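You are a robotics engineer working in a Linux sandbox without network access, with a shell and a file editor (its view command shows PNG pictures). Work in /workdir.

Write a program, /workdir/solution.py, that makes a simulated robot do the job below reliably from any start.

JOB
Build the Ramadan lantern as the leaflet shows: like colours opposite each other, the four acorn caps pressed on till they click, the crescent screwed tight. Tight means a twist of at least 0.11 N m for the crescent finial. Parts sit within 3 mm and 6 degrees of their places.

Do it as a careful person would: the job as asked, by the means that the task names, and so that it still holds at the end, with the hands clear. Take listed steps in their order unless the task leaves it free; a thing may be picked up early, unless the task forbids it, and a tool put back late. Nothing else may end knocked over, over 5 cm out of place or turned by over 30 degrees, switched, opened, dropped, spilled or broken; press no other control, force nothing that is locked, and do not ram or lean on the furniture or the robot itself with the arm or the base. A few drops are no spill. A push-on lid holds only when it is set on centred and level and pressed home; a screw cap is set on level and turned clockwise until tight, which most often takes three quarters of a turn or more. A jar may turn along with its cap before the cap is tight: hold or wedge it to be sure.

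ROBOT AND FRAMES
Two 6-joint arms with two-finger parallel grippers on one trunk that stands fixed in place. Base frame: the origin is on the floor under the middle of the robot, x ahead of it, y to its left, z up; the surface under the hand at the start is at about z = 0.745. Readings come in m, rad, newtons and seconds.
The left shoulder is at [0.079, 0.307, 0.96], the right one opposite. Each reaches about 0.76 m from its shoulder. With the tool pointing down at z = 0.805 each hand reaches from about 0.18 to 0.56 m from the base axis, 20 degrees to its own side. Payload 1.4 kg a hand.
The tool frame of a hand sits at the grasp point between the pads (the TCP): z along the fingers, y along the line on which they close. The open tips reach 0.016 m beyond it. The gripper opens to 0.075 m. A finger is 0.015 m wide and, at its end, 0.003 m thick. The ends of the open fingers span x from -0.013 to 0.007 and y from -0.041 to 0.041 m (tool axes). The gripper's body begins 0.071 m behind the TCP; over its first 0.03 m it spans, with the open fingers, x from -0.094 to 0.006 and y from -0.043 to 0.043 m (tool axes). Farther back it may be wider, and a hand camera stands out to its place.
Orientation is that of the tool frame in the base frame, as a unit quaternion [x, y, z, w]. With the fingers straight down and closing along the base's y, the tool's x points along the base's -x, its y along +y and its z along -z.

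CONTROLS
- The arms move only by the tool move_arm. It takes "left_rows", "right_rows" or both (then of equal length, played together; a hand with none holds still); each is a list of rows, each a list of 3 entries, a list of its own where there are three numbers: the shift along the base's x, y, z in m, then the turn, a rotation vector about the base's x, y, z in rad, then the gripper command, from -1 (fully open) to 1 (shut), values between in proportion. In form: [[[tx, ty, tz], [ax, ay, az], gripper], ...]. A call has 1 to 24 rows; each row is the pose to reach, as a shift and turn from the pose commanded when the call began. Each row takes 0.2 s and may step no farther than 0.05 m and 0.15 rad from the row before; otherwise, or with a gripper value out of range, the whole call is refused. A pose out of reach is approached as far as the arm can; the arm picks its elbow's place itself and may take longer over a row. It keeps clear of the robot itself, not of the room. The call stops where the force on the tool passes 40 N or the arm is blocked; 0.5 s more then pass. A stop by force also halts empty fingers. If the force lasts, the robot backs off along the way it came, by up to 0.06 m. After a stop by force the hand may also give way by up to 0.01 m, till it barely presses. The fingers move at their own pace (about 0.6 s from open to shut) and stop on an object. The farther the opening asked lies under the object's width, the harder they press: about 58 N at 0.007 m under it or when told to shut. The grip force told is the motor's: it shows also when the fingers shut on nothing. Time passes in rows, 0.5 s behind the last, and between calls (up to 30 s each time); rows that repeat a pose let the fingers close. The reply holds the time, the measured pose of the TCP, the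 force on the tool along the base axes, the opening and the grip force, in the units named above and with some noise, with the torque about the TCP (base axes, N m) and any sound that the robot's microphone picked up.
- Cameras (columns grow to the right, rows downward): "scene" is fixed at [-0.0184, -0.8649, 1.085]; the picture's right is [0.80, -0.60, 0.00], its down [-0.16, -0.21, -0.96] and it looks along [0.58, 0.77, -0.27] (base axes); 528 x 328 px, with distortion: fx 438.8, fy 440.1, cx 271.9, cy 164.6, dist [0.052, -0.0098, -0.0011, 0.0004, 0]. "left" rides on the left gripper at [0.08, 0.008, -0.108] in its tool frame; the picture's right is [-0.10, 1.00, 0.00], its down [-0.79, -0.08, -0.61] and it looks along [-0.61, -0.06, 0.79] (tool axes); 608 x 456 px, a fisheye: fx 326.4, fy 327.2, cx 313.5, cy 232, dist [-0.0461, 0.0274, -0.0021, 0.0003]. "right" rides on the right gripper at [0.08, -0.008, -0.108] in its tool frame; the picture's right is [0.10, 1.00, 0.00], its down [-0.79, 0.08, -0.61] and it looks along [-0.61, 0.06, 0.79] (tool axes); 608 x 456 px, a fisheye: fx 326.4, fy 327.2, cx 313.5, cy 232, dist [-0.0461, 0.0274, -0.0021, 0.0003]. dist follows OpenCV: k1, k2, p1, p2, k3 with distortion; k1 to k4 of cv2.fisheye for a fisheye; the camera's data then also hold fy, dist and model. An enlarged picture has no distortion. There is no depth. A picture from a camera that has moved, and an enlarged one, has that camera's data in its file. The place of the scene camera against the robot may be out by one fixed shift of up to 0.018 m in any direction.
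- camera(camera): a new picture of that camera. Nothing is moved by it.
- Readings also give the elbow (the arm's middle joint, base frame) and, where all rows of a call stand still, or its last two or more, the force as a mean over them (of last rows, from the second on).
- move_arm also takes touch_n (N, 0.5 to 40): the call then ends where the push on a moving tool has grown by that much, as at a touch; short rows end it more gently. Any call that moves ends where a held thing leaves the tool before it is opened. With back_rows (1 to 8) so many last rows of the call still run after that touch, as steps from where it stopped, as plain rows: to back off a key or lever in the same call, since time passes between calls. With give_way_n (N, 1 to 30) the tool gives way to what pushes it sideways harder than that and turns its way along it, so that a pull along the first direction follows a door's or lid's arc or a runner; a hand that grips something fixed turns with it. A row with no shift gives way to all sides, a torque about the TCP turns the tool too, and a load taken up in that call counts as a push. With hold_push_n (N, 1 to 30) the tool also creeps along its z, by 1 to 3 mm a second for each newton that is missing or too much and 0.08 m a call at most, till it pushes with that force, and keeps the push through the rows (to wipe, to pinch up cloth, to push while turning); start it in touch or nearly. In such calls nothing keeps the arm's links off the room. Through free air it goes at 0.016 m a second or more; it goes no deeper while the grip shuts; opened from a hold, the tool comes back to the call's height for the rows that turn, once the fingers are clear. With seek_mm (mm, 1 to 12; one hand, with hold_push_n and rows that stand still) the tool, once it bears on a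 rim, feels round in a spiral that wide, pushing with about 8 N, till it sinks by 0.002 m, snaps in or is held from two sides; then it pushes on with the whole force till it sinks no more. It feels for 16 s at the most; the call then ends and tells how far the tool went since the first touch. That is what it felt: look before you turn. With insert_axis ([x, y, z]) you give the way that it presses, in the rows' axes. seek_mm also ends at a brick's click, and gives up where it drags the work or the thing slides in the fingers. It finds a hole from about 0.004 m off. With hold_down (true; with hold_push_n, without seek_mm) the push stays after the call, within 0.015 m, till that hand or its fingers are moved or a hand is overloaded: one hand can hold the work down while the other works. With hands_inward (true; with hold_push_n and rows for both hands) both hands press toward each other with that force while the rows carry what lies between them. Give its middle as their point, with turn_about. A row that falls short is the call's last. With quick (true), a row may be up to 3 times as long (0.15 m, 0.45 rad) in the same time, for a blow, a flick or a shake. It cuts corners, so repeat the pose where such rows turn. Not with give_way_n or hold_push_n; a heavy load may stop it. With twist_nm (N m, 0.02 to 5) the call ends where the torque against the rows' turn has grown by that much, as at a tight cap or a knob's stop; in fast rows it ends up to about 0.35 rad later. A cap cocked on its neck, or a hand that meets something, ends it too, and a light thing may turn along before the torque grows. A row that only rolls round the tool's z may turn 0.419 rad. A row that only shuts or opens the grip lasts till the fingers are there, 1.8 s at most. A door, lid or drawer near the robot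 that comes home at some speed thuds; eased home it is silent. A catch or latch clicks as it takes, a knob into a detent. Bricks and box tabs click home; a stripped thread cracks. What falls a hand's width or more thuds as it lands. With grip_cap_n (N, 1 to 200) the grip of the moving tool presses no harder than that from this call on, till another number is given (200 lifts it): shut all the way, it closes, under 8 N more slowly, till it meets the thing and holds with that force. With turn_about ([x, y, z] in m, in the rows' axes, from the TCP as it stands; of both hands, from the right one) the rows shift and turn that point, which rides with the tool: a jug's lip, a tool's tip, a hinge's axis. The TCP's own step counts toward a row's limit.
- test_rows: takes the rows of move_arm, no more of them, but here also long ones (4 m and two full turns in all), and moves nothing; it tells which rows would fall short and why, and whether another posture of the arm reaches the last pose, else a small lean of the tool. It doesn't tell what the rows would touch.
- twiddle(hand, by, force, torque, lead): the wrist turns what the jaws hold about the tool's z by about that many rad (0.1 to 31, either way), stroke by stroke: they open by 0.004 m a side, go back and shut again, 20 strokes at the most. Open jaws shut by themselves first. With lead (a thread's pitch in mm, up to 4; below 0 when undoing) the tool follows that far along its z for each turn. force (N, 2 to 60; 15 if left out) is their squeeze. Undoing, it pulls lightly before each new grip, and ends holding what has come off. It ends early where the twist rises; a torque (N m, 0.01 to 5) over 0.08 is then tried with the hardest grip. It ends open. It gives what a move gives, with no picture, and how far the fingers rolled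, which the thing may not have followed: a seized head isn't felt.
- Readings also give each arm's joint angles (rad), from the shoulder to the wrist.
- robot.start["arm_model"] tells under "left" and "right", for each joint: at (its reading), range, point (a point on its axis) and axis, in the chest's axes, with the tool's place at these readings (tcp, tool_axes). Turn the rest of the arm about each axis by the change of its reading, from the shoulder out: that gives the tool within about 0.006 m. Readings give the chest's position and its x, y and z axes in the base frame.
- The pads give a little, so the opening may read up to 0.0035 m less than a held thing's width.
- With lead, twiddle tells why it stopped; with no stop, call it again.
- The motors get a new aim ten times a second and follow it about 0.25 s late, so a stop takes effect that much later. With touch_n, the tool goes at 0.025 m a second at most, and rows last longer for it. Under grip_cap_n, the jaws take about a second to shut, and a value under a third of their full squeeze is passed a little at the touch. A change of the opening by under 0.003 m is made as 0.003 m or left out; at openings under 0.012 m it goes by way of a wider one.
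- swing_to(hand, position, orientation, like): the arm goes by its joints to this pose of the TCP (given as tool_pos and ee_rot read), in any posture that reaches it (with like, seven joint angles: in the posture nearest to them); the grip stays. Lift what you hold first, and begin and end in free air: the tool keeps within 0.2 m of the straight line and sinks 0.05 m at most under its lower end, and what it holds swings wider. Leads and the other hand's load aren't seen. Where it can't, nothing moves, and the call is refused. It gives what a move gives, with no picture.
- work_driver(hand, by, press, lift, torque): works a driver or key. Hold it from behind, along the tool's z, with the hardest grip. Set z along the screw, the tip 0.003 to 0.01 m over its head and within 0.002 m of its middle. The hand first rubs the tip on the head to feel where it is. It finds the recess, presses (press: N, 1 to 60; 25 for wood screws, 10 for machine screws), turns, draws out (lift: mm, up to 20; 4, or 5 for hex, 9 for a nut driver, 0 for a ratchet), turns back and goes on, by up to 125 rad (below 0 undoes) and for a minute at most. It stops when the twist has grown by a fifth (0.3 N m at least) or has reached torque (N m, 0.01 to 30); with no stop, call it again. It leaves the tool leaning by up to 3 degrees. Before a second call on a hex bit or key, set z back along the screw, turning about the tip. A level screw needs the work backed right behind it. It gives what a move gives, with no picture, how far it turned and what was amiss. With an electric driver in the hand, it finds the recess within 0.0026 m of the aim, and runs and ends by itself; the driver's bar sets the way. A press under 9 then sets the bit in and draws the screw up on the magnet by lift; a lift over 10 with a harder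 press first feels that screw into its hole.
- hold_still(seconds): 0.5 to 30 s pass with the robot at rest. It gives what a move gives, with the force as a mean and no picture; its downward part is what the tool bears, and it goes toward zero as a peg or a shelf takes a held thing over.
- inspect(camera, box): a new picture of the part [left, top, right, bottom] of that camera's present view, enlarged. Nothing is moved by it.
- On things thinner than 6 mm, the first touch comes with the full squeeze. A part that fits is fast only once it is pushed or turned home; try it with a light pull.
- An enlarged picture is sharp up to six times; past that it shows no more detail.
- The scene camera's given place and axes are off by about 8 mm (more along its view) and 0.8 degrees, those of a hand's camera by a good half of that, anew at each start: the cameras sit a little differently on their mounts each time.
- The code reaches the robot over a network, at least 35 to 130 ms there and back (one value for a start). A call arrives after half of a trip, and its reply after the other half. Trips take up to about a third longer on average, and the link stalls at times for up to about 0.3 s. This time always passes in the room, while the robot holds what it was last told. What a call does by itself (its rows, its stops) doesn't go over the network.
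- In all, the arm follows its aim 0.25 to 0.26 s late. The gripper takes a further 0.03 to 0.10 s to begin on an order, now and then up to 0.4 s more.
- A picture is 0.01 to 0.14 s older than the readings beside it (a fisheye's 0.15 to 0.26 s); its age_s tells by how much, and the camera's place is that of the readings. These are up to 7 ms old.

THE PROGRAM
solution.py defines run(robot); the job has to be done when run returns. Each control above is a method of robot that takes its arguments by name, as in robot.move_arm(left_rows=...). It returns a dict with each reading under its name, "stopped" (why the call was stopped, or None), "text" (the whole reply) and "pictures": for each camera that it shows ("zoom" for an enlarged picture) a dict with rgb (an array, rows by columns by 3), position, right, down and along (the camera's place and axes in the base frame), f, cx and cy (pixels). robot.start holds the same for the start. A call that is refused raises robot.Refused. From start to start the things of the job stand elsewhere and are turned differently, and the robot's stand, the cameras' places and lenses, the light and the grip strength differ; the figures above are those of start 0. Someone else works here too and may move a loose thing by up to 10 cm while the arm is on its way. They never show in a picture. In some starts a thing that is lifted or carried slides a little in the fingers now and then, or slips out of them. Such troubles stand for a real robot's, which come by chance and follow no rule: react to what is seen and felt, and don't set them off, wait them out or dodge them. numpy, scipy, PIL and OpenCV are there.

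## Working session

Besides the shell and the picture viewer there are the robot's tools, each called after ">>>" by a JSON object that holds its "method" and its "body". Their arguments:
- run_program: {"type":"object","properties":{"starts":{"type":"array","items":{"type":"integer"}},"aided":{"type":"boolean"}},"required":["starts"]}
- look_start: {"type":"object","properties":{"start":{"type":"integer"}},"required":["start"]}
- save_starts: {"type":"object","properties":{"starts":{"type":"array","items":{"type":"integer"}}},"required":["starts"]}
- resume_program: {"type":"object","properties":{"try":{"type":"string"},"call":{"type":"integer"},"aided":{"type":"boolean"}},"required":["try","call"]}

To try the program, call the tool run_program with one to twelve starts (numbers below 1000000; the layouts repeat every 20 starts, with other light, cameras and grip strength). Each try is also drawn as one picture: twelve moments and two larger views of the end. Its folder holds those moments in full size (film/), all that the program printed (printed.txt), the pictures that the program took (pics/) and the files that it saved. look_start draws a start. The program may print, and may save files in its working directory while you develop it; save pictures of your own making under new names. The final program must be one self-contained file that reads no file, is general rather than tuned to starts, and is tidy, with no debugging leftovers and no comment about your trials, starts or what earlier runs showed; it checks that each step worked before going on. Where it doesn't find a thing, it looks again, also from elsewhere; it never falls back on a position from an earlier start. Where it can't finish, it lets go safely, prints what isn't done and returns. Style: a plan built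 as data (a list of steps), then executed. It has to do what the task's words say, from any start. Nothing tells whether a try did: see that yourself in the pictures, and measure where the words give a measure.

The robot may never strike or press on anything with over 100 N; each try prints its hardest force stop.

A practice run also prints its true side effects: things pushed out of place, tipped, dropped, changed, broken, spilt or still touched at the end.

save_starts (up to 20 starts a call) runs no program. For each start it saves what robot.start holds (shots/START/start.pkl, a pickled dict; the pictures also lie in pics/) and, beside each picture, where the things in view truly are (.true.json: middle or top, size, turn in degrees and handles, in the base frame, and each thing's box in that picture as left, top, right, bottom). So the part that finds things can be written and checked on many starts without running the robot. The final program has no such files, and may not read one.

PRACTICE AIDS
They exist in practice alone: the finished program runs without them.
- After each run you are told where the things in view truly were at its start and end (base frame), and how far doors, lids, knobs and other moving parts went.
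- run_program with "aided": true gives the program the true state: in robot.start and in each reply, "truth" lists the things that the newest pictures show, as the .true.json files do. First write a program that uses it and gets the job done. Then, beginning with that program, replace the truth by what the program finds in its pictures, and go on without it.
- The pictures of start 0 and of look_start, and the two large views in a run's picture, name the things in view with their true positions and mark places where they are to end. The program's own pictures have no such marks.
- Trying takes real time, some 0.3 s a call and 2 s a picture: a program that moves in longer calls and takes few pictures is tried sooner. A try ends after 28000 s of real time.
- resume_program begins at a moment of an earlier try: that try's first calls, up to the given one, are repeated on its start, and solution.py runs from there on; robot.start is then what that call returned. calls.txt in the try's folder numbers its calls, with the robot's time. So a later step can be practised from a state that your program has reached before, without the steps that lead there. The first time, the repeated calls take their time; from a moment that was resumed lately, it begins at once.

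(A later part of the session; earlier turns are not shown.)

```bash
cd /workdir && cat src/00_head.py src/10_kin.py src/20_shapes.py
```

```text
"""Builds the Ramadan lantern with both arms, guided by the hand cameras.

The job is the list PLAN at the end of this file. Poses are 4 x 4 matrices in metres; the sizes of
the parts and of the gripper are written in millimetres. A part's frame has its origin in the middle
of its underside and z upward, as the part sits in the finished lantern.
"""
import itertools
from dataclasses import dataclass, field

import cv2
import numpy as np
from scipy import ndimage
from scipy.spatial import ConvexHull
from scipy.spatial.transform import Rotation

MM = 1e-3
DEG = np.pi / 180
TABLE_Z = 0.745
X, Y, Z = range(3)


class Trouble(Exception):
    """A step did not come out as it should."""


# ---------------------------------------------------------------------------- geometry

def unit(vectors):
    vectors = np.asarray(vectors, float)
    return vectors / (np.linalg.norm(vectors, axis=-1, keepdims=True) + 1e-12)


def shift(x=0.0, y=0.0, z=0.0):
    """Pose(s) that only translate."""
    offset = np.stack(np.broadcast_arrays(x, y, z), -1)
    pose = np.tile(np.eye(4), offset.shape[:-1] + (1, 1))
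    pose[..., :3, 3] = offset
    return pose


def turn(axis, angle):
    """Pose(s) that only rotate, about a coordinate axis."""
    angle = np.asarray(angle, float)
    i, j = (axis + 1) % 3, (axis + 2) % 3
    pose = np.tile(np.eye(4), angle.shape + (1, 1))
    pose[..., i, i] = pose[..., j, j] = np.cos(angle)
    pose[..., j, i] = np.sin(angle)
    pose[..., i, j] = -np.sin(angle)
    return pose


def inverse(pose):
    return np.linalg.inv(pose)


def apply(pose, points):
    return points @ pose[:3, :3].T + pose[:3, 3]


def nudged(pose, change):
    """The pose shifted by change[:3] and turned about its own origin by change[3:], in outer axes."""
    result = pose.copy()
    result[:3, 3] += change[:3]
    result[:3, :3] = Rotation.from_rotvec(change[3:]).as_matrix() @ pose[:3, :3]
    return result


def difference(pose, origin):
    """The change(s) that nudge origin into pose."""
    spin = pose[..., :3, :3] @ np.swapaxes(origin[..., :3, :3], -1, -2)
    return np.concatenate([pose[..., :3, 3] - origin[..., :3, 3], Rotation.from_matrix(spin).as_rotvec()], -1)


def between(start, end, count):
    """Evenly spaced poses on the straight way from start (left out) to end."""
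    change = difference(end, start)
    return np.array([nudged(start, change * i / count) for i in range(1, count + 1)])


def tool_frame(heading, tilt=0.0, lean=0.0):
    """Tool orientation(s): fingers down, tilted toward the heading; the camera is on the side opposite to it."""
    return turn(Z, heading) @ turn(X, lean) @ turn(Y, np.pi - np.asarray(tilt))


def yaw_of(pose):
    return np.arctan2(pose[1, 0], pose[0, 0])


def wrapped(angle, period=2 * np.pi):
    return (angle + period / 2) % period - period / 2
# ---------------------------------------------------------------------------- kinematics

SHOULDER_X, SHOULDER_Y, SHOULDER_Z = 0.06, 0.3, 0.96
JOINT_AXES = (Z, Y, Y, Y, X, Z)
LINKS = ((0.02, 0, 0), (0, 0, 0.264), (-0.06, 0, 0.245), (0, 0, 0.074), (0, 0, 0), (0.044, 0, 0.1663))
JOINT_LOW = np.array([-1.9, -1.536, 0.035, -1.536, -1.536, -2.06])
JOINT_HIGH = np.array([1.9, 2.06, 3.05, 1.536, 1.536, 2.06])
JOINT_MIDDLE = np.array([0.0, 0.5, 1.5, 1.0, 0.0, 0.0])
JOINT_STIFFNESS = np.array([120.0, 80.0, 80.0, 10.0, 6.0, 12.0])
LINK_MASSES = ((1, 1.25, (0, 0, 0.132)), (2, 0.9, (-0.05, 0, 0.125)), (3, 0.45, (0, 0, 0.055)),
               (4, 0.35, (0, 0, 0.005)), (5, 0.46, (0.012, 0, 0.099)))


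def joint_frames(joints):
    """The frames behind each of the six joints, and the tool's, relative to the shoulder."""
    frames, pose = [], np.eye(4)
    for index, (axis, link) in enumerate(zip(JOINT_AXES, LINKS)):
        frames.append(pose @ turn(axis, joints[..., index]))
        pose = frames[-1] @ shift(*link)
    return frames + [pose]


def solve_joints(tool):
    """Joint angles for tool pose(s) relative to the shoulder; NaN where the arm is too short."""
    wrist = (tool @ shift(*-np.array(LINKS[5])))[..., :3, 3]
    swing = np.arctan2(wrist[..., 1], wrist[..., 0])
    local = turn(Z, -swing) @ tool
    pitch = np.arctan2(local[..., 0, 2], local[..., 2, 2]) % (2 * np.pi)
    out = np.hypot(wrist[..., 0], wrist[..., 1]) - LINKS[0][0] - LINKS[3][2] * np.sin(pitch)
    up = wrist[..., 2] - LINKS[3][2] * np.cos(pitch)
    upper, fore = LINKS[1][2], np.linalg.norm(LINKS[2])
    cosine = (out ** 2 + up ** 2 - upper ** 2 - fore ** 2) / (2 * upper * fore)
    bend = np.arccos(np.where(np.abs(cosine) < 1, cosine, np.nan))
    lift = np.arctan2(out, up) - np.arctan2(fore * np.sin(bend), upper + fore * np.cos(bend))
    elbow = bend - np.arctan2(LINKS[2][0], LINKS[2][2])
    return np.stack([swing, lift, elbow, pitch - lift - elbow, -np.arcsin(local[..., 1, 2].clip(-1, 1)),
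                     np.arctan2(local[..., 1, 0], local[..., 1, 1])], -1)


def joint_room(joints):
    """How far (rad) postures are from a joint limit or a stretched elbow; negative if out of reach."""
    room = np.minimum(joints - JOINT_LOW, JOINT_HIGH - joints).min(-1)
    return np.nan_to_num(np.minimum(room, 0.5 * (joints[..., 2] - 0.55)), nan=-1.0)


def gravity_torques(joints):
    frames = joint_frames(joints)
    torques = np.zeros(joints.shape)
    for link, mass, centre in LINK_MASSES:
        place = (frames[link] @ shift(*centre))[..., :3, 3]
        for j in range(link + 1):
            lever, axis = place - frames[j][..., :3, 3], frames[j][..., :3, JOINT_AXES[j]]
            torques[..., j] += 9.81 * mass * (axis[..., 0] * lever[..., 1] - axis[..., 1] * lever[..., 0])
    return torques


class ArmModel:
    """Where the tool and its camera truly are, given the motors' readings.

    The rows of `errors` are the joints' zero offsets, gain errors, play and sag under torque, the
    misplacement of the arm's stand and that of the camera on the hand.
    """
    USUAL = 1e-3 * np.array([[0, 0, 0, 0, 0, 0], [0, -5.7, -5.3, -3.6, 3.8, -0.3], [3.0, 2.4, 3.3, 1.0, 4.9, 2.8],
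                             [0, 1.0, 0.7, 4.0, -2.2, 0], [0, 0, 0, 0, 0, 0], [0, 0, 0, 0, 0, 0]])
    SPREAD = 1e-3 * np.array([[35, 35, 35, 35, 35, 35], [1.5, 2.5, 3, 2, 2, 0.7], [0.5, 2, 2, 1, 0.8, 0.7],
                              [0.5, 0.8, 0.8, 2.4, 1.8, 1.7], [25, 25, 2.5, 8, 6, 40], [3.6, 3.6, 4.2, 5.5, 5.5, 5.5]])
    PLAY_TORQUE = 0.17

    def __init__(self, shoulder, nominal_mount, errors=USUAL):
        self.shoulder, self.nominal_mount, self.errors = shoulder, nominal_mount, errors
        self.stand = nudged(shoulder, errors[4])
        self.mount = nudged(nominal_mount, errors[5])

    def with_errors(self, errors):
        return ArmModel(self.shoulder, self.nominal_mount, errors)

    def joint_errors(self, joints, strain=0.0):
        offset, gain, play, sag = self.errors[:4]
        torque = gravity_torques(joints) + JOINT_STIFFNESS * strain
        return offset + gain * (joints - JOINT_MIDDLE) - play * np.tanh(torque / self.PLAY_TORQUE) - sag * torque

    def tool(self, joints, strain=0.0):
        """The true tool pose; strain is the commanded joint angles less the measured ones."""
        return self.stand @ joint_frames(joints + self.joint_errors(joints, strain))[-1]

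    def joints(self, tool):
        """The readings at which the tool truly has the given pose(s)."""
        true = solve_joints(inverse(self.stand) @ tool)
        return true - self.joint_errors(true - self.errors[0])

    def room(self, tool):
        """Roughly how much room the joints have at the given pose(s) of the tool."""
        return joint_room(solve_joints(inverse(self.stand) @ tool) - self.errors[0])
# ---------------------------------------------------------------------------- shapes

class Shape:
    """A rigid thing as the cameras see it (creases and round outlines) and as it takes up room (convex blocks)."""

    def __init__(self, spacing=2.0):
        self.spacing = spacing
        self.creases = np.zeros((0, 12))   # point, direction, the normals of the two faces
        self.rounds = np.zeros((0, 6))     # centre of a circle about z, radius, the surface normal (outward, up)
        self.blocks = []                   # the face planes and the corners of each block
        self._skin = None

    def crease(self, start, end, normal, other):
        start, end = np.array(start, float), np.array(end, float)
        count = max(1, round(np.linalg.norm(end - start) / self.spacing))
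        points = start + np.outer((np.arange(count) + 0.5) / count, end - start)
        rest = np.tile(np.r_[unit(end - start), unit(normal), unit(other)], (count, 1))
        self.creases = np.vstack([self.creases, np.c_[points * MM, rest]])
        return self

    def outline(self, polygon, z, up=1):
        """A closed line drawn on a level face."""
        for a, b in zip(polygon, np.roll(polygon, -1, 0)):
            self.crease([*a, z], [*b, z], [0, 0, up], [0, 0, up])
        return self

    def circle(self, radius, z, up=1, centre=(0, 0), rim=False):
        """A circle on a level face; a rim is also seen from the side."""
        count = max(12, int(2 * np.pi * radius / self.spacing))
        angle = np.arange(count) * 2 * np.pi / count
        out = np.c_[np.cos(angle), np.sin(angle), 0 * angle]
        face = np.tile([0.0, 0.0, up], (count, 1))
        rows = np.c_[(radius * out + [*centre, z]) * MM, np.cross([0, 0, 1], out), out if rim else face, face]
        self.creases = np.vstack([self.creases, rows])
        return self

    def block(self, points):
        points = np.array(points, float) * MM
        hull = ConvexHull(points)
        self.blocks.append((np.unique(hull.equations.round(7), axis=0), points[hull.vertices]))
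        return self

    def slab(self, polygon, low, high):
        return self.block([[*point, z] for point in polygon for z in (low, high)])

    def prism(self, polygon, low, high, convex=True):
        """An upright prism over a polygon that runs counterclockwise."""
        polygon = np.array(polygon, float)
        following = np.roll(polygon, -1, 0)
        sides = unit([[dy, -dx, 0] for dx, dy in following - polygon])
        for i, (a, b) in enumerate(zip(polygon, following)):
            self.crease([*a, high], [*b, high], sides[i], [0, 0, 1])
            self.crease([*a, low], [*b, low], sides[i], [0, 0, -1])
            if sides[i] @ sides[i - 1] < 0.85:
                self.crease([*a, low], [*a, high], sides[i], sides[i - 1])
        return self.slab(polygon, low, high) if convex else self

    def turned(self, profile, centre=(0, 0)):
        """A convex body of revolution; the profile lists (radius, z) from the bottom up."""
        profile = np.array(profile, float)
        for a, b in zip(profile, profile[1:]):
            count = max(1, round(np.linalg.norm(b - a) / self.spacing))
            along = unit(b - a)
            for radius, z in a + np.outer((np.arange(count) + 0.5) / count, b - a):
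                row = [centre[0] * MM, centre[1] * MM, z * MM, radius * MM, along[1], -along[0]]
                self.rounds = np.vstack([self.rounds, row])
        return self.block([[*point, z] for radius, z in profile for point in ring(radius, 12) + centre])

    def add(self, other, pose=np.eye(4)):
        """Takes in another shape; its round parts have to stay upright."""
        creases = other.creases.reshape(-1, 4, 3) @ pose[:3, :3].T
        creases[:, 0] += pose[:3, 3]
        self.creases = np.vstack([self.creases, creases.reshape(-1, 12)])
        self.rounds = np.vstack([self.rounds, np.c_[apply(pose, other.rounds[:, :3]), other.rounds[:, 3:]]])
        self.blocks += [(planes @ inverse(pose), apply(pose, corners)) for planes, corners in other.blocks]
        return self

    @property
    def corners(self):
        return np.vstack([corners for _, corners in self.blocks])

    def distance(self, points):
        """A lower bound of each point's distance from the shape; negative inside."""
        return np.min([(points @ planes[:, :3].T + planes[:, 3]).max(-1) for planes, _ in self.blocks], axis=0)

    def hides(self, points, eye):
        """Which of the points the shape hides from the eye."""
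        hidden = np.zeros(len(points), bool)
        for planes, _ in self.blocks:
            height = points @ planes[:, :3].T + planes[:, 3] + 0.3 * MM
            climb = (eye - points) @ planes[:, :3].T
            crossing = -height / np.where(climb == 0, 1e-12, climb)
            hidden |= np.where(climb < 0, crossing, 0).max(1).clip(0) < np.where(climb >= 0, crossing, 1).min(1).clip(max=1)
        return hidden

    def edges(self, eye):
        """What an eye sees of the edges: rows of point, direction, outward normal and whether on the outline."""
        rows = self.creases
        view = eye - rows[:, :3]
        first, second = (view * rows[:, 6:9]).sum(1), (view * rows[:, 9:12]).sum(1)
        found = [np.c_[rows[:, :6], rows[:, 6:9] + rows[:, 9:12], first * second < 0][(first > 0) | (second > 0)]]
        rows = self.rounds
        view = eye - rows[:, :3]
        cosine = (rows[:, 3] * rows[:, 4] - view[:, 2] * rows[:, 5]) / (np.hypot(*view[:, :2].T) * rows[:, 4] + 1e-12)
        grazed = np.abs(cosine) < 0.97
        rows, view, cosine = rows[grazed], view[grazed], cosine[grazed]
        for side in (1, -1):
            angle = np.arctan2(view[:, 1], view[:, 0]) + side * np.arccos(cosine)
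            out = np.c_[np.cos(angle), np.sin(angle), 0 * angle]
            points, normals = rows[:, :3] + rows[:, 3:4] * out, rows[:, 4:5] * out + rows[:, 5:6] * [0, 0, 1]
            found.append(np.c_[points, unit(np.cross(normals, eye - points)), normals, np.ones(len(rows))])
        found = np.vstack(found)
        return found[~self.hides(found[:, :3], eye)]

    @property
    def skin(self):
        """Points spread over the surface, a few millimetres apart."""
        if self._skin is None:
            low, high = self.corners.min(0), self.corners.max(0)
            step = max(2.5 * MM, (high - low).max() / 35)
            grid = np.stack(np.meshgrid(*[np.linspace(a, b, int((b - a) / step) + 2) for a, b in zip(low, high)]), -1)
            found = [self.corners, self.creases[:, :3]]
            for planes, _ in self.blocks:
                heights = grid.reshape(-1, 3) @ planes[:, :3].T + planes[:, 3]
                near = np.abs(heights.max(1)) < 0.6 * step
                points = grid.reshape(-1, 3)[near] - heights[near].max(1)[:, None] * planes[heights[near].argmax(1), :3]
                found.append(points[(points @ planes[:, :3].T + planes[:, 3]).max(1) < 0.1 * MM])
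            points = np.vstack(found)
            self._skin = points[np.unique((points / (2.5 * MM)).round(), axis=0, return_index=True)[1]]
        return self._skin


def square(half, centre=(0, 0)):
    return half * np.array([[1, 1], [-1, 1], [-1, -1], [1, -1]]) + centre


def rectangle(x0, x1, y0, y1):
    return np.array([[x1, y1], [x0, y1], [x0, y0], [x1, y0]], float)


def ring(radius, count):
    angle = np.arange(count) * 2 * np.pi / count
    return radius * np.c_[np.cos(angle), np.sin(angle)]


def quarter_turns(points):
    """The plane points and their copies a quarter, a half and three quarters of a turn on."""
    return [np.array(points, float) @ turn(Z, k * np.pi / 2)[:2, :2].T for k in range(4)]


ROD_OFFSET = 40.0
ROD_TIP = 119.0
BASE_TOP = 17.0


def base_shape(foot=61.4, step=56.0, low=4.0, ledge=11.0, top=BASE_TOP, recess=20.5, socket=8.25, rod=2.4, cone=115.0):
    shape = Shape(2.5).prism(square(foot), low, ledge).prism(square(step), ledge, top).circle(recess, top)
    for centre in square(ROD_OFFSET):
        shape.outline(square(socket, centre), top)
        shape.turned([(rod, top), (rod, cone), (0.7, ROD_TIP)], centre).circle(0.7, ROD_TIP, centre=centre, rim=True)
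    return shape


def holder_shape(outer=20.0, inner=16.3, height=18.0):
    shape = Shape().turned([(outer, 0), (outer, height)])
    return shape.circle(outer, height, rim=True).circle(outer, 0, -1, rim=True).circle(inner, height)


def candle_shape(radius=15.0, height=46.0, flame=4.0, belly=52.0):
    shape = Shape().turned([(radius, 0), (radius, height)]).turned([(2, height), (flame, belly), (0.4, 62)])
    return shape.circle(radius, height, rim=True).circle(radius, 0, -1, rim=True)


def pillar_shape(half=8.0, groove=2.2, core=4.7, bore=2.9):
    section = np.vstack(quarter_turns([(half, -groove), (core, -groove), (core, groove), (half, groove), (half, half)]))
    shape = Shape().prism(section, 0, 95, convex=False).slab(square(core), 0, 95).circle(bore, 95).circle(bore, 0, -1)
    for post in quarter_turns(rectangle(groove, half, groove, half)):
        shape.slab(post, 0, 95)
    return shape


def pane_shape(half=34.5, height=89.0, cut=1.5):
    face = [(half, cut), (half, height - cut), (half - cut, height), (cut - half, height),
            (-half, height - cut), (-half, cut), (cut - half, 0), (half - cut, 0)]
    return Shape(2.5).add(Shape(2.5).prism(face, -1.5, 1.5), turn(X, np.pi / 2))


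def top_shape(half=54.0, thick=2.5, collar=27.8, mouth=26.0, hole=2.8):
    shape = Shape(2.5).prism(square(half), 0, thick, convex=False).prism(square(collar), thick, 16, convex=False)
    shape.outline(square(mouth), 16)
    for side in quarter_turns(rectangle(mouth, half, -half, half)):
        shape.slab(side, 0, thick)
    for wall in quarter_turns(rectangle(mouth, collar, -collar, collar)):
        shape.slab(wall, 0, 16)
    for centre in square(ROD_OFFSET):
        shape.circle(hole, thick, centre=centre).circle(hole, 0, -1, centre)
    return shape


def cap_shape(r0=7.2, r1=7.4, r2=7.4, r3=6.8, r4=4.8, length=19.0, hole=3.4):
    shape = Shape(1.0).turned([(r0, 0), (r1, 5), (r2, 9), (r3, 13), (r4, 16), (0.6, length)])
    return shape.circle(r0, 0, -1, rim=True).circle(hole, 0, -1)


def dome_shape(plug=24.7, under=8.5, flange=29.0, over=10.0, r0=19.0, r1=23.6, r2=25.4, r3=26.0, r4=24.3, r5=21.7,
               r6=18.3, r7=13.6, r8=9.5, neck=7.2, seat=65.0):
    shape = Shape().prism(square(plug), 0, under).prism(square(flange), under, over)
    shape.turned([(r0, over), (r1, 15), (r2, 21), (r3, 27), (r4, 33), (r5, 39), (r6, 45), (r7, 50), (r8, 54)])
    shape.turned([(r8, 54), (neck, seat)]).circle(neck, seat, rim=True)
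    return shape.turned([(2.5, seat), (2.5, 72), (1.8, 73)]).circle(1.8, 73, rim=True)


def crescent_shape(hub=9.0, hub_top=14.0, waist=3.5, cone_top=23.0, middle=35.0, outer=15.0, bite=40.0, inner=11.0,
                   thick=2.5, hole=3.3):
    shape = Shape(1.2).turned([(hub, 0), (hub, hub_top), (waist, cone_top)])
    shape.circle(hub, 0, -1, rim=True).circle(hub, hub_top, rim=True).circle(hole, 0, -1)
    apart = bite - middle
    rise = (outer ** 2 - inner ** 2 + apart ** 2) / (2 * apart)
    horn = np.sqrt(outer ** 2 - rise ** 2)
    back, hollow = [np.c_[radius * np.sin(angles), centre - radius * np.cos(angles)] for radius, centre, angles in (
        (outer, middle, np.linspace(-1, 1, 25) * np.arctan2(horn, -rise)),
        (inner, bite, np.linspace(-1, 1, 25) * np.arctan2(horn, apart - rise)))]
    moon = Shape(1.2).prism(np.vstack([back, hollow[-2:0:-1]]), -thick, thick, convex=False)
    for i in range(0, 24, 3):
        moon.slab(np.vstack([back[i:i + 4], hollow[[i, i + 3]]]), -thick, thick)
    return shape.add(moon, turn(X, np.pi / 2))


def tray_shape(half_x, half_y):
    """The rim of a tray."""
    shape = Shape()
    for sign in (1, -1):
        shape.slab(sign * rectangle(half_x - 9, half_x, -half_y, half_y), 0, 11)
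        shape.slab(sign * rectangle(-half_x, half_x, half_y - 9, half_y), 0, 11)
    return shape


def leaflet_shape(half=210.0, height=297.0, lean=28.0):
    """The leaflet leans back from its lower edge, which runs along y."""
    return Shape(8).add(Shape(8).prism(rectangle(0, 3, -half, half), 0, height), turn(Y, lean * DEG))


LEAFLET_PROP = Shape().block([(x, y, z) for x, z in ((-8, 0), (190, 0), (135, 270)) for y in (-220, 220)])


FULL_GAP = 75 * MM
FINGER_SECTIONS = ((16, -6, 3), (-2, -22, 6), (-24, -42, 11), (-42, -62, 19), (-54, -94, 22), (-63, -94, 22))


def finger_shape(side):
    """One finger with its pad at y = 0, from the sections (z, far edge in x, thickness)."""
    shape = Shape()
    for low, high in ((0, 3), (2, 4), (3, 6)):
        shape.block([(x, side * y, z) for z, far, thick in FINGER_SECTIONS[low:high] for x in (6, far) for y in (0, thick)])
    return shape


def palm_shape():
    """The finger rail, the motor, the wrist and the camera on its bracket."""
    shape = Shape().slab(rectangle(-94, 6, -43, 43), -88, -63).slab(ring(33, 12) + (-44, 0), -200, -88)
    shape.slab(rectangle(-20, 75, -25, 25), -135, -108)
    return shape.slab(rectangle(60, 112, -30, 30), -145, -93)


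FINGERS = {side: finger_shape(side) for side in (1, -1)}
PALM = palm_shape()


def gripper_shape(gap, camera=True):
    shape = Shape()
    for side, finger in FINGERS.items():
        shape.add(finger, shift(y=side * gap / 2))
    shape.add(PALM)
    if not camera:
        del shape.blocks[-2:]
    return shape
```

```bash
cd /workdir && cat src/30_vision.py src/40_arm.py src/50_calib.py
```

```text
# ---------------------------------------------------------------------------- pictures

def camera_pose(shot):
    pose = shift(*shot["position"])
    pose[:3, :3] = Rotation.from_matrix(np.array([shot["right"], shot["down"], shot["along"]]).T).as_matrix()
    return pose


class Picture:
    """One picture of a hand camera, with the state of its arm."""

    def __init__(self, shot, arm, joints, strain, gap):
        self.shot, self.joints, self.strain = shot, joints, strain
        self.rgb = np.asarray(shot["rgb"])
        self.gripper = gripper_shape(gap, camera=False)
        self._features = None
        self.place(arm)

    def place(self, model):
        self.tool = model.tool(self.joints, self.strain)
        self.camera = self.tool @ model.mount

    @property
    def features(self):
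        """Log brightness, redness and yellowness, which the strength of the light leaves alone."""
        if self._features is None:
            logs = np.log(cv2.GaussianBlur(self.rgb.astype(np.float32), (0, 0), 0.8) + 12)
            self._features = np.dstack([logs.mean(2), 1.5 * (logs[..., 0] - logs[..., 1]), 1.5 * (logs[..., 1] - logs[..., 2])])
        return self._features

    def project(self, points):
        """Pixels of world points; far outside the picture for points that are not in front of the lens."""
        local = apply(inverse(self.camera), points)
        across, depth = local[..., :2], local[..., 2]
        if self.shot.get("model") == "fisheye":
            radius = np.linalg.norm(across, axis=-1) + 1e-12
            angle = np.arctan2(radius, depth).clip(max=1.5)
            scale = angle * np.polyval([*self.shot["dist"][3::-1], 1], angle ** 2) / radius
        else:
            scale = 1 / np.maximum(depth, 1e-4)
        focal = self.shot["f"], self.shot.get("fy", self.shot["f"])
        return across * scale[..., None] * focal + (self.shot["cx"], self.shot["cy"])

    def contains(self, pixels, margin=3):
        return ((pixels > margin) & (pixels < np.array(self.rgb.shape[1::-1]) - 1 - margin)).all(-1)

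    def edges(self, shape, pose, others=()):
        """The shape's visible edge points: in the world, in pixels, their outward normals there, and outline flags."""
        eye = self.camera[:3, 3]
        rows = shape.edges(apply(inverse(pose), eye))
        points = apply(pose, rows[:, :3])
        pixels = self.project(points)
        seen = self.contains(pixels)
        for other, place in [(self.gripper, self.tool), *others]:
            local = inverse(place)
            seen[seen] = ~other.hides(apply(local, points[seen]), apply(local, eye))
        rows, points, pixels = rows[seen], points[seen], pixels[seen]
        along, outward = [self.project(points + 1e-4 * rows[:, i:i + 3] @ pose[:3, :3].T) - pixels for i in (3, 6)]
        normals = unit(along[:, ::-1] * [1, -1])
        normals *= np.where((normals * outward).sum(1) < 0, -1, 1)[:, None]
        return points, pixels, normals, rows[:, 9] > 0

    def slopes(self, points, normals, pivot):
        """How far each edge point moves along its normal (pixels) as the thing is nudged about the pivot."""
        pixels = self.project(points)
        by_shift = np.stack([((self.project(points + 1e-5 * axis) - pixels) * normals).sum(1) for axis in np.eye(3)], 1) / 1e-5
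        return np.c_[by_shift, np.cross(points - pivot, by_shift)]

    def contrasts(self, pixels, normals, reach):
        """The steps of the features along each normal, from -reach to reach pixels."""
        line = pixels[:, None] + np.arange(-reach - 1, reach + 2)[:, None] * normals[:, None]
        total = 0
        for aside in range(-2, 3):
            grid = (line + aside * normals[:, None, ::-1] * [1, -1]).astype(np.float32)
            total = total + cv2.remap(self.features, grid, None, cv2.INTER_LINEAR, borderMode=cv2.BORDER_REPLICATE)
        return (total[:, 2:] - total[:, :-2]) / 10


@dataclass
class Fit:
    """A shape's pose as fitted to a picture; quality is about the share of its edges that were found."""
    pose: np.ndarray
    quality: float = 0.0
    information: np.ndarray = field(default_factory=lambda: np.zeros((6, 6)))
    covariance: np.ndarray = field(default_factory=lambda: np.eye(6))
    count: int = 0


def spread(across, up, tip, yaw):
    """The square root of a pose's covariance, from millimetres and degrees."""
    return np.diag([across * MM, across * MM, up * MM, tip * DEG, tip * DEG, yaw * DEG])


def edge_peaks(contrasts):
    """Places and weights of the candidate edges along each search line."""
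    strength = np.linalg.norm(contrasts, axis=2)
    before, middle, after = strength[:, :-2], strength[:, 1:-1], strength[:, 2:]
    peak = np.where((middle > before) & (middle >= after), middle, 0)
    reach = peak.shape[1] // 2
    places = np.arange(-reach, reach + 1) + (peak > 0) * 0.5 * (before - after) / np.minimum(before - 2 * middle + after, -1e-9)
    return places, peak ** 2 / (peak ** 2 + 0.03 ** 2) * peak / (peak.max(1, keepdims=True) + 1e-9)


def search_edges(weights, slopes, offset, scale, random):
    """The change of pose, in units of its spread, that lays most of the edges on edges of the picture."""
    reach = weights.shape[1] // 2
    guesses = np.vstack([np.zeros(6), random.normal(size=(3000, 6)) * scale])
    blur = max(1.5, scale * np.sqrt((slopes ** 2).sum(1).mean()) / 4)
    keep = random.permutation(len(slopes))[:400]
    weights, slopes = weights[keep], slopes[keep]
    while True:
        table = ndimage.gaussian_filter1d(ndimage.maximum_filter1d(weights, int(blur) | 1, axis=1), blur / 2, axis=1)
        table -= table.mean(1, keepdims=True)
        table[:, [0, -1]] = 0
        columns = (np.rint(guesses @ slopes.T) + reach).clip(0, 2 * reach).astype(int)
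        scores = table[np.arange(len(table)), columns].mean(1) - 0.002 * ((guesses + offset) ** 2).sum(1)
        best = guesses[np.argsort(-scores)[:60]]
        if blur <= 1.5:
            return best[0]
        blur = max(1.5, 0.7 * blur)
        root = np.linalg.cholesky(np.linalg.inv(1.5 * slopes.T @ slopes / len(slopes) / blur ** 2 + np.eye(6) / (0.4 * scale) ** 2))
        guesses = np.vstack([best, np.repeat(best, 25, 0) + random.normal(size=(1500, 6)) @ root.T])


def fit_shape(picture, shape, guess, root, others=(), scales=(1.0, 0.25, 0, 0)):
    """Fits the shape's edges to the picture; root is the square root of the guess's covariance."""
    random = np.random.default_rng(0)
    pose = guess
    for scale in scales:
        points, pixels, normals, _ = picture.edges(shape, pose, others)
        if len(points) < 12:
            return Fit(guess)
        raw = picture.slopes(points, normals, pose[:3, 3])
        slopes = raw @ root
        offset = np.linalg.solve(root, difference(pose, guess))
        reach = int(np.clip(3 * scale * np.sqrt((slopes ** 2).sum(1).mean()), 6, 90))
        places, weights = edge_peaks(picture.contrasts(pixels, normals, reach + 1))
        change = search_edges(weights, slopes, offset, scale, random) if scale else np.zeros(6)
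        for width in (3, 2.5, 2, 2, 1.5, 1.5) if scale else (2, 1.5, 1.5, 1.2, 1.2):
            misses = places - (slopes @ change)[:, None]
            votes = weights * np.exp(-0.5 * (misses / width) ** 2)
            support = votes.sum(1)
            trust = support / (support + 0.15) / 4
            miss = (votes * misses).sum(1) / (support + 1e-9)
            normal = (slopes.T * trust) @ slopes + np.eye(6)
            change = change + np.linalg.solve(normal, slopes.T @ (trust * miss) - change - offset)
        pose = nudged(pose, root @ change)
    return Fit(pose, support.mean(), (raw.T * trust) @ raw, root @ np.linalg.inv(normal) @ root.T, len(points))
# ---------------------------------------------------------------------------- arms

FRICTION_BAND = np.array([6, 17, -12, 10, 11, 9]) * 1e-3
ROWS_PER_CALL = 24


class Arm:
    """One arm with its camera. It is commanded by joint angles and steered by true poses of the tool."""

    def __init__(self, robot, name):
        self.robot, self.name = robot, name
        self.side = 1 if name == "right" else -1
        self.shoulder = shift(SHOULDER_X, -self.side * SHOULDER_Y, SHOULDER_Z)
        self.note(robot.start)
        self.lens = robot.start["pictures"][name]
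        self.model = ArmModel(self.shoulder, inverse(self.nominal(self.joints)) @ camera_pose(self.lens))
        self.command = self.joints
        self.gap = FULL_GAP
        self.bias = np.zeros(6)

    def nominal(self, joints):
        """The tool pose as the robot itself reckons it."""
        return self.shoulder @ joint_frames(joints)[-1]

    def note(self, reply):
        """Keeps a reply's readings; the tool's position makes the rounded joint angles finer."""
        q = reply[f"{self.name}_joint angles"]
        joints = np.array([self.side * q[0], q[1], q[3], q[4], self.side * (q[5] - np.pi / 2), self.side * q[6]])
        places = self.nominal(joints + np.vstack([np.zeros(6), 1e-5 * np.eye(6)]))[:, :3, 3]
        slopes = (places[1:] - places[0]).T / 1e-5
        miss = reply[f"{self.name}_tool_pos"] - places[0]
        self.joints = joints + slopes.T @ np.linalg.solve(slopes @ slopes.T + 0.1 * np.eye(3), miss)
        self.width = reply[f"{self.name}_grip_width"]
        self.reply = reply

    @property
    def tool(self):
        return self.model.tool(self.joints, self.command - self.joints)

    @property
    def aim(self):
        """The pose at which the tool is meant to be."""
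        return self.model.tool(self.command + self.bias)

    def take_command(self):
        """Makes the robot's commanded pose a known one, at the arm's present posture."""
        pose = self.nominal(self.joints)
        self.command = self.joints
        self.note(self.robot.swing_to(hand=self.name, position=pose[:3, 3].tolist(),
                                      orientation=Rotation.from_matrix(pose[:3, :3]).as_quat().tolist()))

    def play(self, commands, **options):
        """Sends joint commands, one a row. Returns why the robot stopped, or None."""
        grip = float(np.clip(1 - 2 * self.gap / FULL_GAP, -1, 1))
        for first in range(0, len(commands), ROWS_PER_CALL):
            batch = np.array(commands[first:first + ROWS_PER_CALL])
            changes = difference(self.nominal(batch), self.nominal(self.command))
            rows = [[change[:3].tolist(), change[3:].tolist(), grip] for change in changes]
            self.note(self.robot.move_arm(**{f"{self.name}_rows": rows}, **options))
            self.command = self.joints if self.reply["stopped"] else batch[-1]
            if self.reply["stopped"]:
                return self.reply["stopped"]
        return None

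    def paced(self, postures, speed=1.0):
        """Commands along the postures, as far apart as a row allows, easing in and out."""
        corners = np.vstack([self.command, postures])
        fine = np.vstack([corners[:1]] + [np.linspace(a, b, 13)[1:] for a, b in zip(corners, corners[1:])])
        poses = self.nominal(fine)
        steps = difference(poses[1:], poses[:-1])
        effort = np.maximum(np.linalg.norm(steps[:, :3], axis=1) / 0.044, np.linalg.norm(steps[:, 3:], axis=1) / 0.13)
        done = np.r_[0, np.cumsum(effort / speed + 1e-9)]
        shares = np.r_[0.5, np.ones(max(0, int(np.ceil(done[-1] - 1.2)))), 0.5, 0.2]
        marks = np.cumsum(shares) / shares.sum() * done[-1]
        return np.stack([np.interp(marks, done, fine[:, j]) for j in range(6)], 1)

    def travel(self, postures, speed=1.0):
        """A brisk move through free air."""
        stop = self.play(self.paced(np.atleast_2d(postures) - self.bias, speed))
        if stop:
            raise Trouble(f"the {self.name} arm was stopped: {stop}")

    def shake_through(self, poses, rest=0, **options):
        """Follows the poses, a row each, and stays on the last for some rows more.

        The commands swing to and fro across the joints' friction, so that no joint sticks short of its goal.
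        """
        commands = self.model.joints(np.concatenate([poses, np.repeat(poses[-1:], rest + 1, 0)])) - self.bias
        if joint_room(commands).min() < -0.01:
            raise Trouble(f"a pose is out of the {self.name} arm's reach")
        swing = np.r_[np.full(len(poses), 1.15), np.linspace(1.15, 0.5, rest), 0]
        swing *= (-1) ** np.arange(len(swing))[::-1]
        return self.play(commands + swing[:, None] * FRICTION_BAND, **options)

    def glide(self, goal, step=5 * MM, rest=6, **options):
        """An exact move on a straight line. Returns why the robot stopped, or None."""
        change = difference(goal, self.aim)
        count = int(max(np.linalg.norm(change[:3]) / step, np.linalg.norm(change[3:]) / min(0.08, 8 * step))) + 1
        return self.shake_through(between(self.aim, goal, count), rest, **options)

    def settle(self, goal, within=0.8 * MM, step=8 * MM):
        """Brings the tool to a pose in free air, and learns how far the joints rest from their commands."""
        for _ in range(4):
            stop = self.glide(goal, step, rest=8)
            if stop:
                raise Trouble(f"the {self.name} arm was stopped: {stop}")
            error = difference(self.tool, goal)
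            lag = self.joints - self.command - self.bias
            self.bias = self.bias + np.where(np.abs(lag) > 0.004, 0.8, 0.35) * lag
            if np.linalg.norm(error[:3]) < within:
                return

    def set_gap(self, gap, rows=1):
        self.gap = float(np.clip(gap, 0, FULL_GAP))
        self.play([self.command] * rows)

    def look(self, points=None):
        """A picture; given world points, an enlarged one of the part of the view that holds them."""
        if points is None:
            shot = self.robot.camera(camera=self.name)["pictures"][self.name]
        else:
            pixels = Picture(self.lens, self.model, self.joints, 0.0, self.gap).project(points)
            size = np.array(self.lens["rgb"].shape[1::-1])
            low, high = pixels.min(0).clip(0, size), pixels.max(0).clip(0, size)
            half = np.clip((high - low).max() / 2, 60, 200)
            centre = ((low + high) / 2).clip(half, size - half)
            box = np.r_[centre - half, centre + half].astype(int).tolist()
            shot = self.robot.inspect(camera=self.name, box=box)["pictures"]["zoom"]
        joints = solve_joints(inverse(self.shoulder) @ camera_pose(shot) @ inverse(self.model.nominal_mount))
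        return Picture(shot, self.model, joints, self.command - joints, self.width)

    def viewpoint(self, target, distance, heading, tilt, lean=0.0, above=10 * DEG):
        """Tool pose(s) that show the target at that distance and that angle above the middle of the picture."""
        frame = tool_frame(heading, tilt, lean)
        sight = self.model.mount @ turn(X, above) @ shift(z=distance)
        return shift(*target) @ frame @ shift(*-np.moveaxis(sight[..., :3, 3], -1, 0))

    def bearing(self, point):
        """The direction from the shoulder to a point."""
        return np.arctan2(point[1] - self.shoulder[1, 3], point[0] - self.shoulder[0, 3])
# ---------------------------------------------------------------------------- calibration

VIEW_NOISE = spread(0.25, 0.25, 0.08, 0.08) ** 2


class Calibration:
    """Works out an arm's errors from many sightings of the lantern's base, which stands still and level."""

    def __init__(self, arm, base):
        self.arm, self.base = arm, base
        self.values = np.zeros(36)
        self.covariance = np.eye(36)
        self.sightings = []

    def model(self, values):
        return self.arm.model.with_errors(ArmModel.USUAL + ArmModel.SPREAD * values.reshape(6, 6))

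    def misses(self, joints, strains, seen):
        """How far from its place the model puts the base in each view, and how that changes with the errors."""
        rows = []
        for values in self.values + np.vstack([np.zeros(36), 1e-3 * np.eye(36)]):
            model = self.model(values)
            rows.append(difference(model.tool(joints, strains) @ model.mount @ seen, self.base))
        return rows[0], np.stack([(row - rows[0]) / 1e-3 for row in rows[1:]], -1)

    def doubts(self, joints):
        """Covariances of the base's pose as it will appear from these postures."""
        seen = inverse(self.arm.model.tool(joints) @ self.arm.model.mount) @ self.base
        slopes = self.misses(joints, 0.0, seen)[1]
        return slopes @ self.covariance @ np.swapaxes(slopes, 1, 2) + VIEW_NOISE

    def add(self, picture, fit):
        """Takes in one more sighting and returns how many of all agree with the new model."""
        weight = np.linalg.cholesky(np.linalg.inv(4 * fit.covariance + VIEW_NOISE)).T
        self.sightings.append((picture.joints, picture.strain, inverse(picture.camera) @ fit.pose, weight))
        joints, strains, seen, weights = map(np.array, zip(*self.sightings))
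        for attempt in range(4):
            misses, slopes = self.misses(joints, strains, seen)
            misses, slopes = (weights @ misses[..., None])[..., 0], weights @ slopes
            squares = (misses ** 2).sum(1)
            trust = np.sqrt(1 / (1 + (attempt > 0) * squares / 30))
            misses, slopes = (misses * trust[:, None]).ravel(), (slopes * trust[:, None, None]).reshape(-1, 36)
            self.covariance = np.linalg.inv(slopes.T @ slopes + np.eye(36))
            self.values = self.values - self.covariance @ (slopes.T @ misses + self.values)
        self.arm.model = self.model(self.values)
        return int((squares < 30).sum())
```

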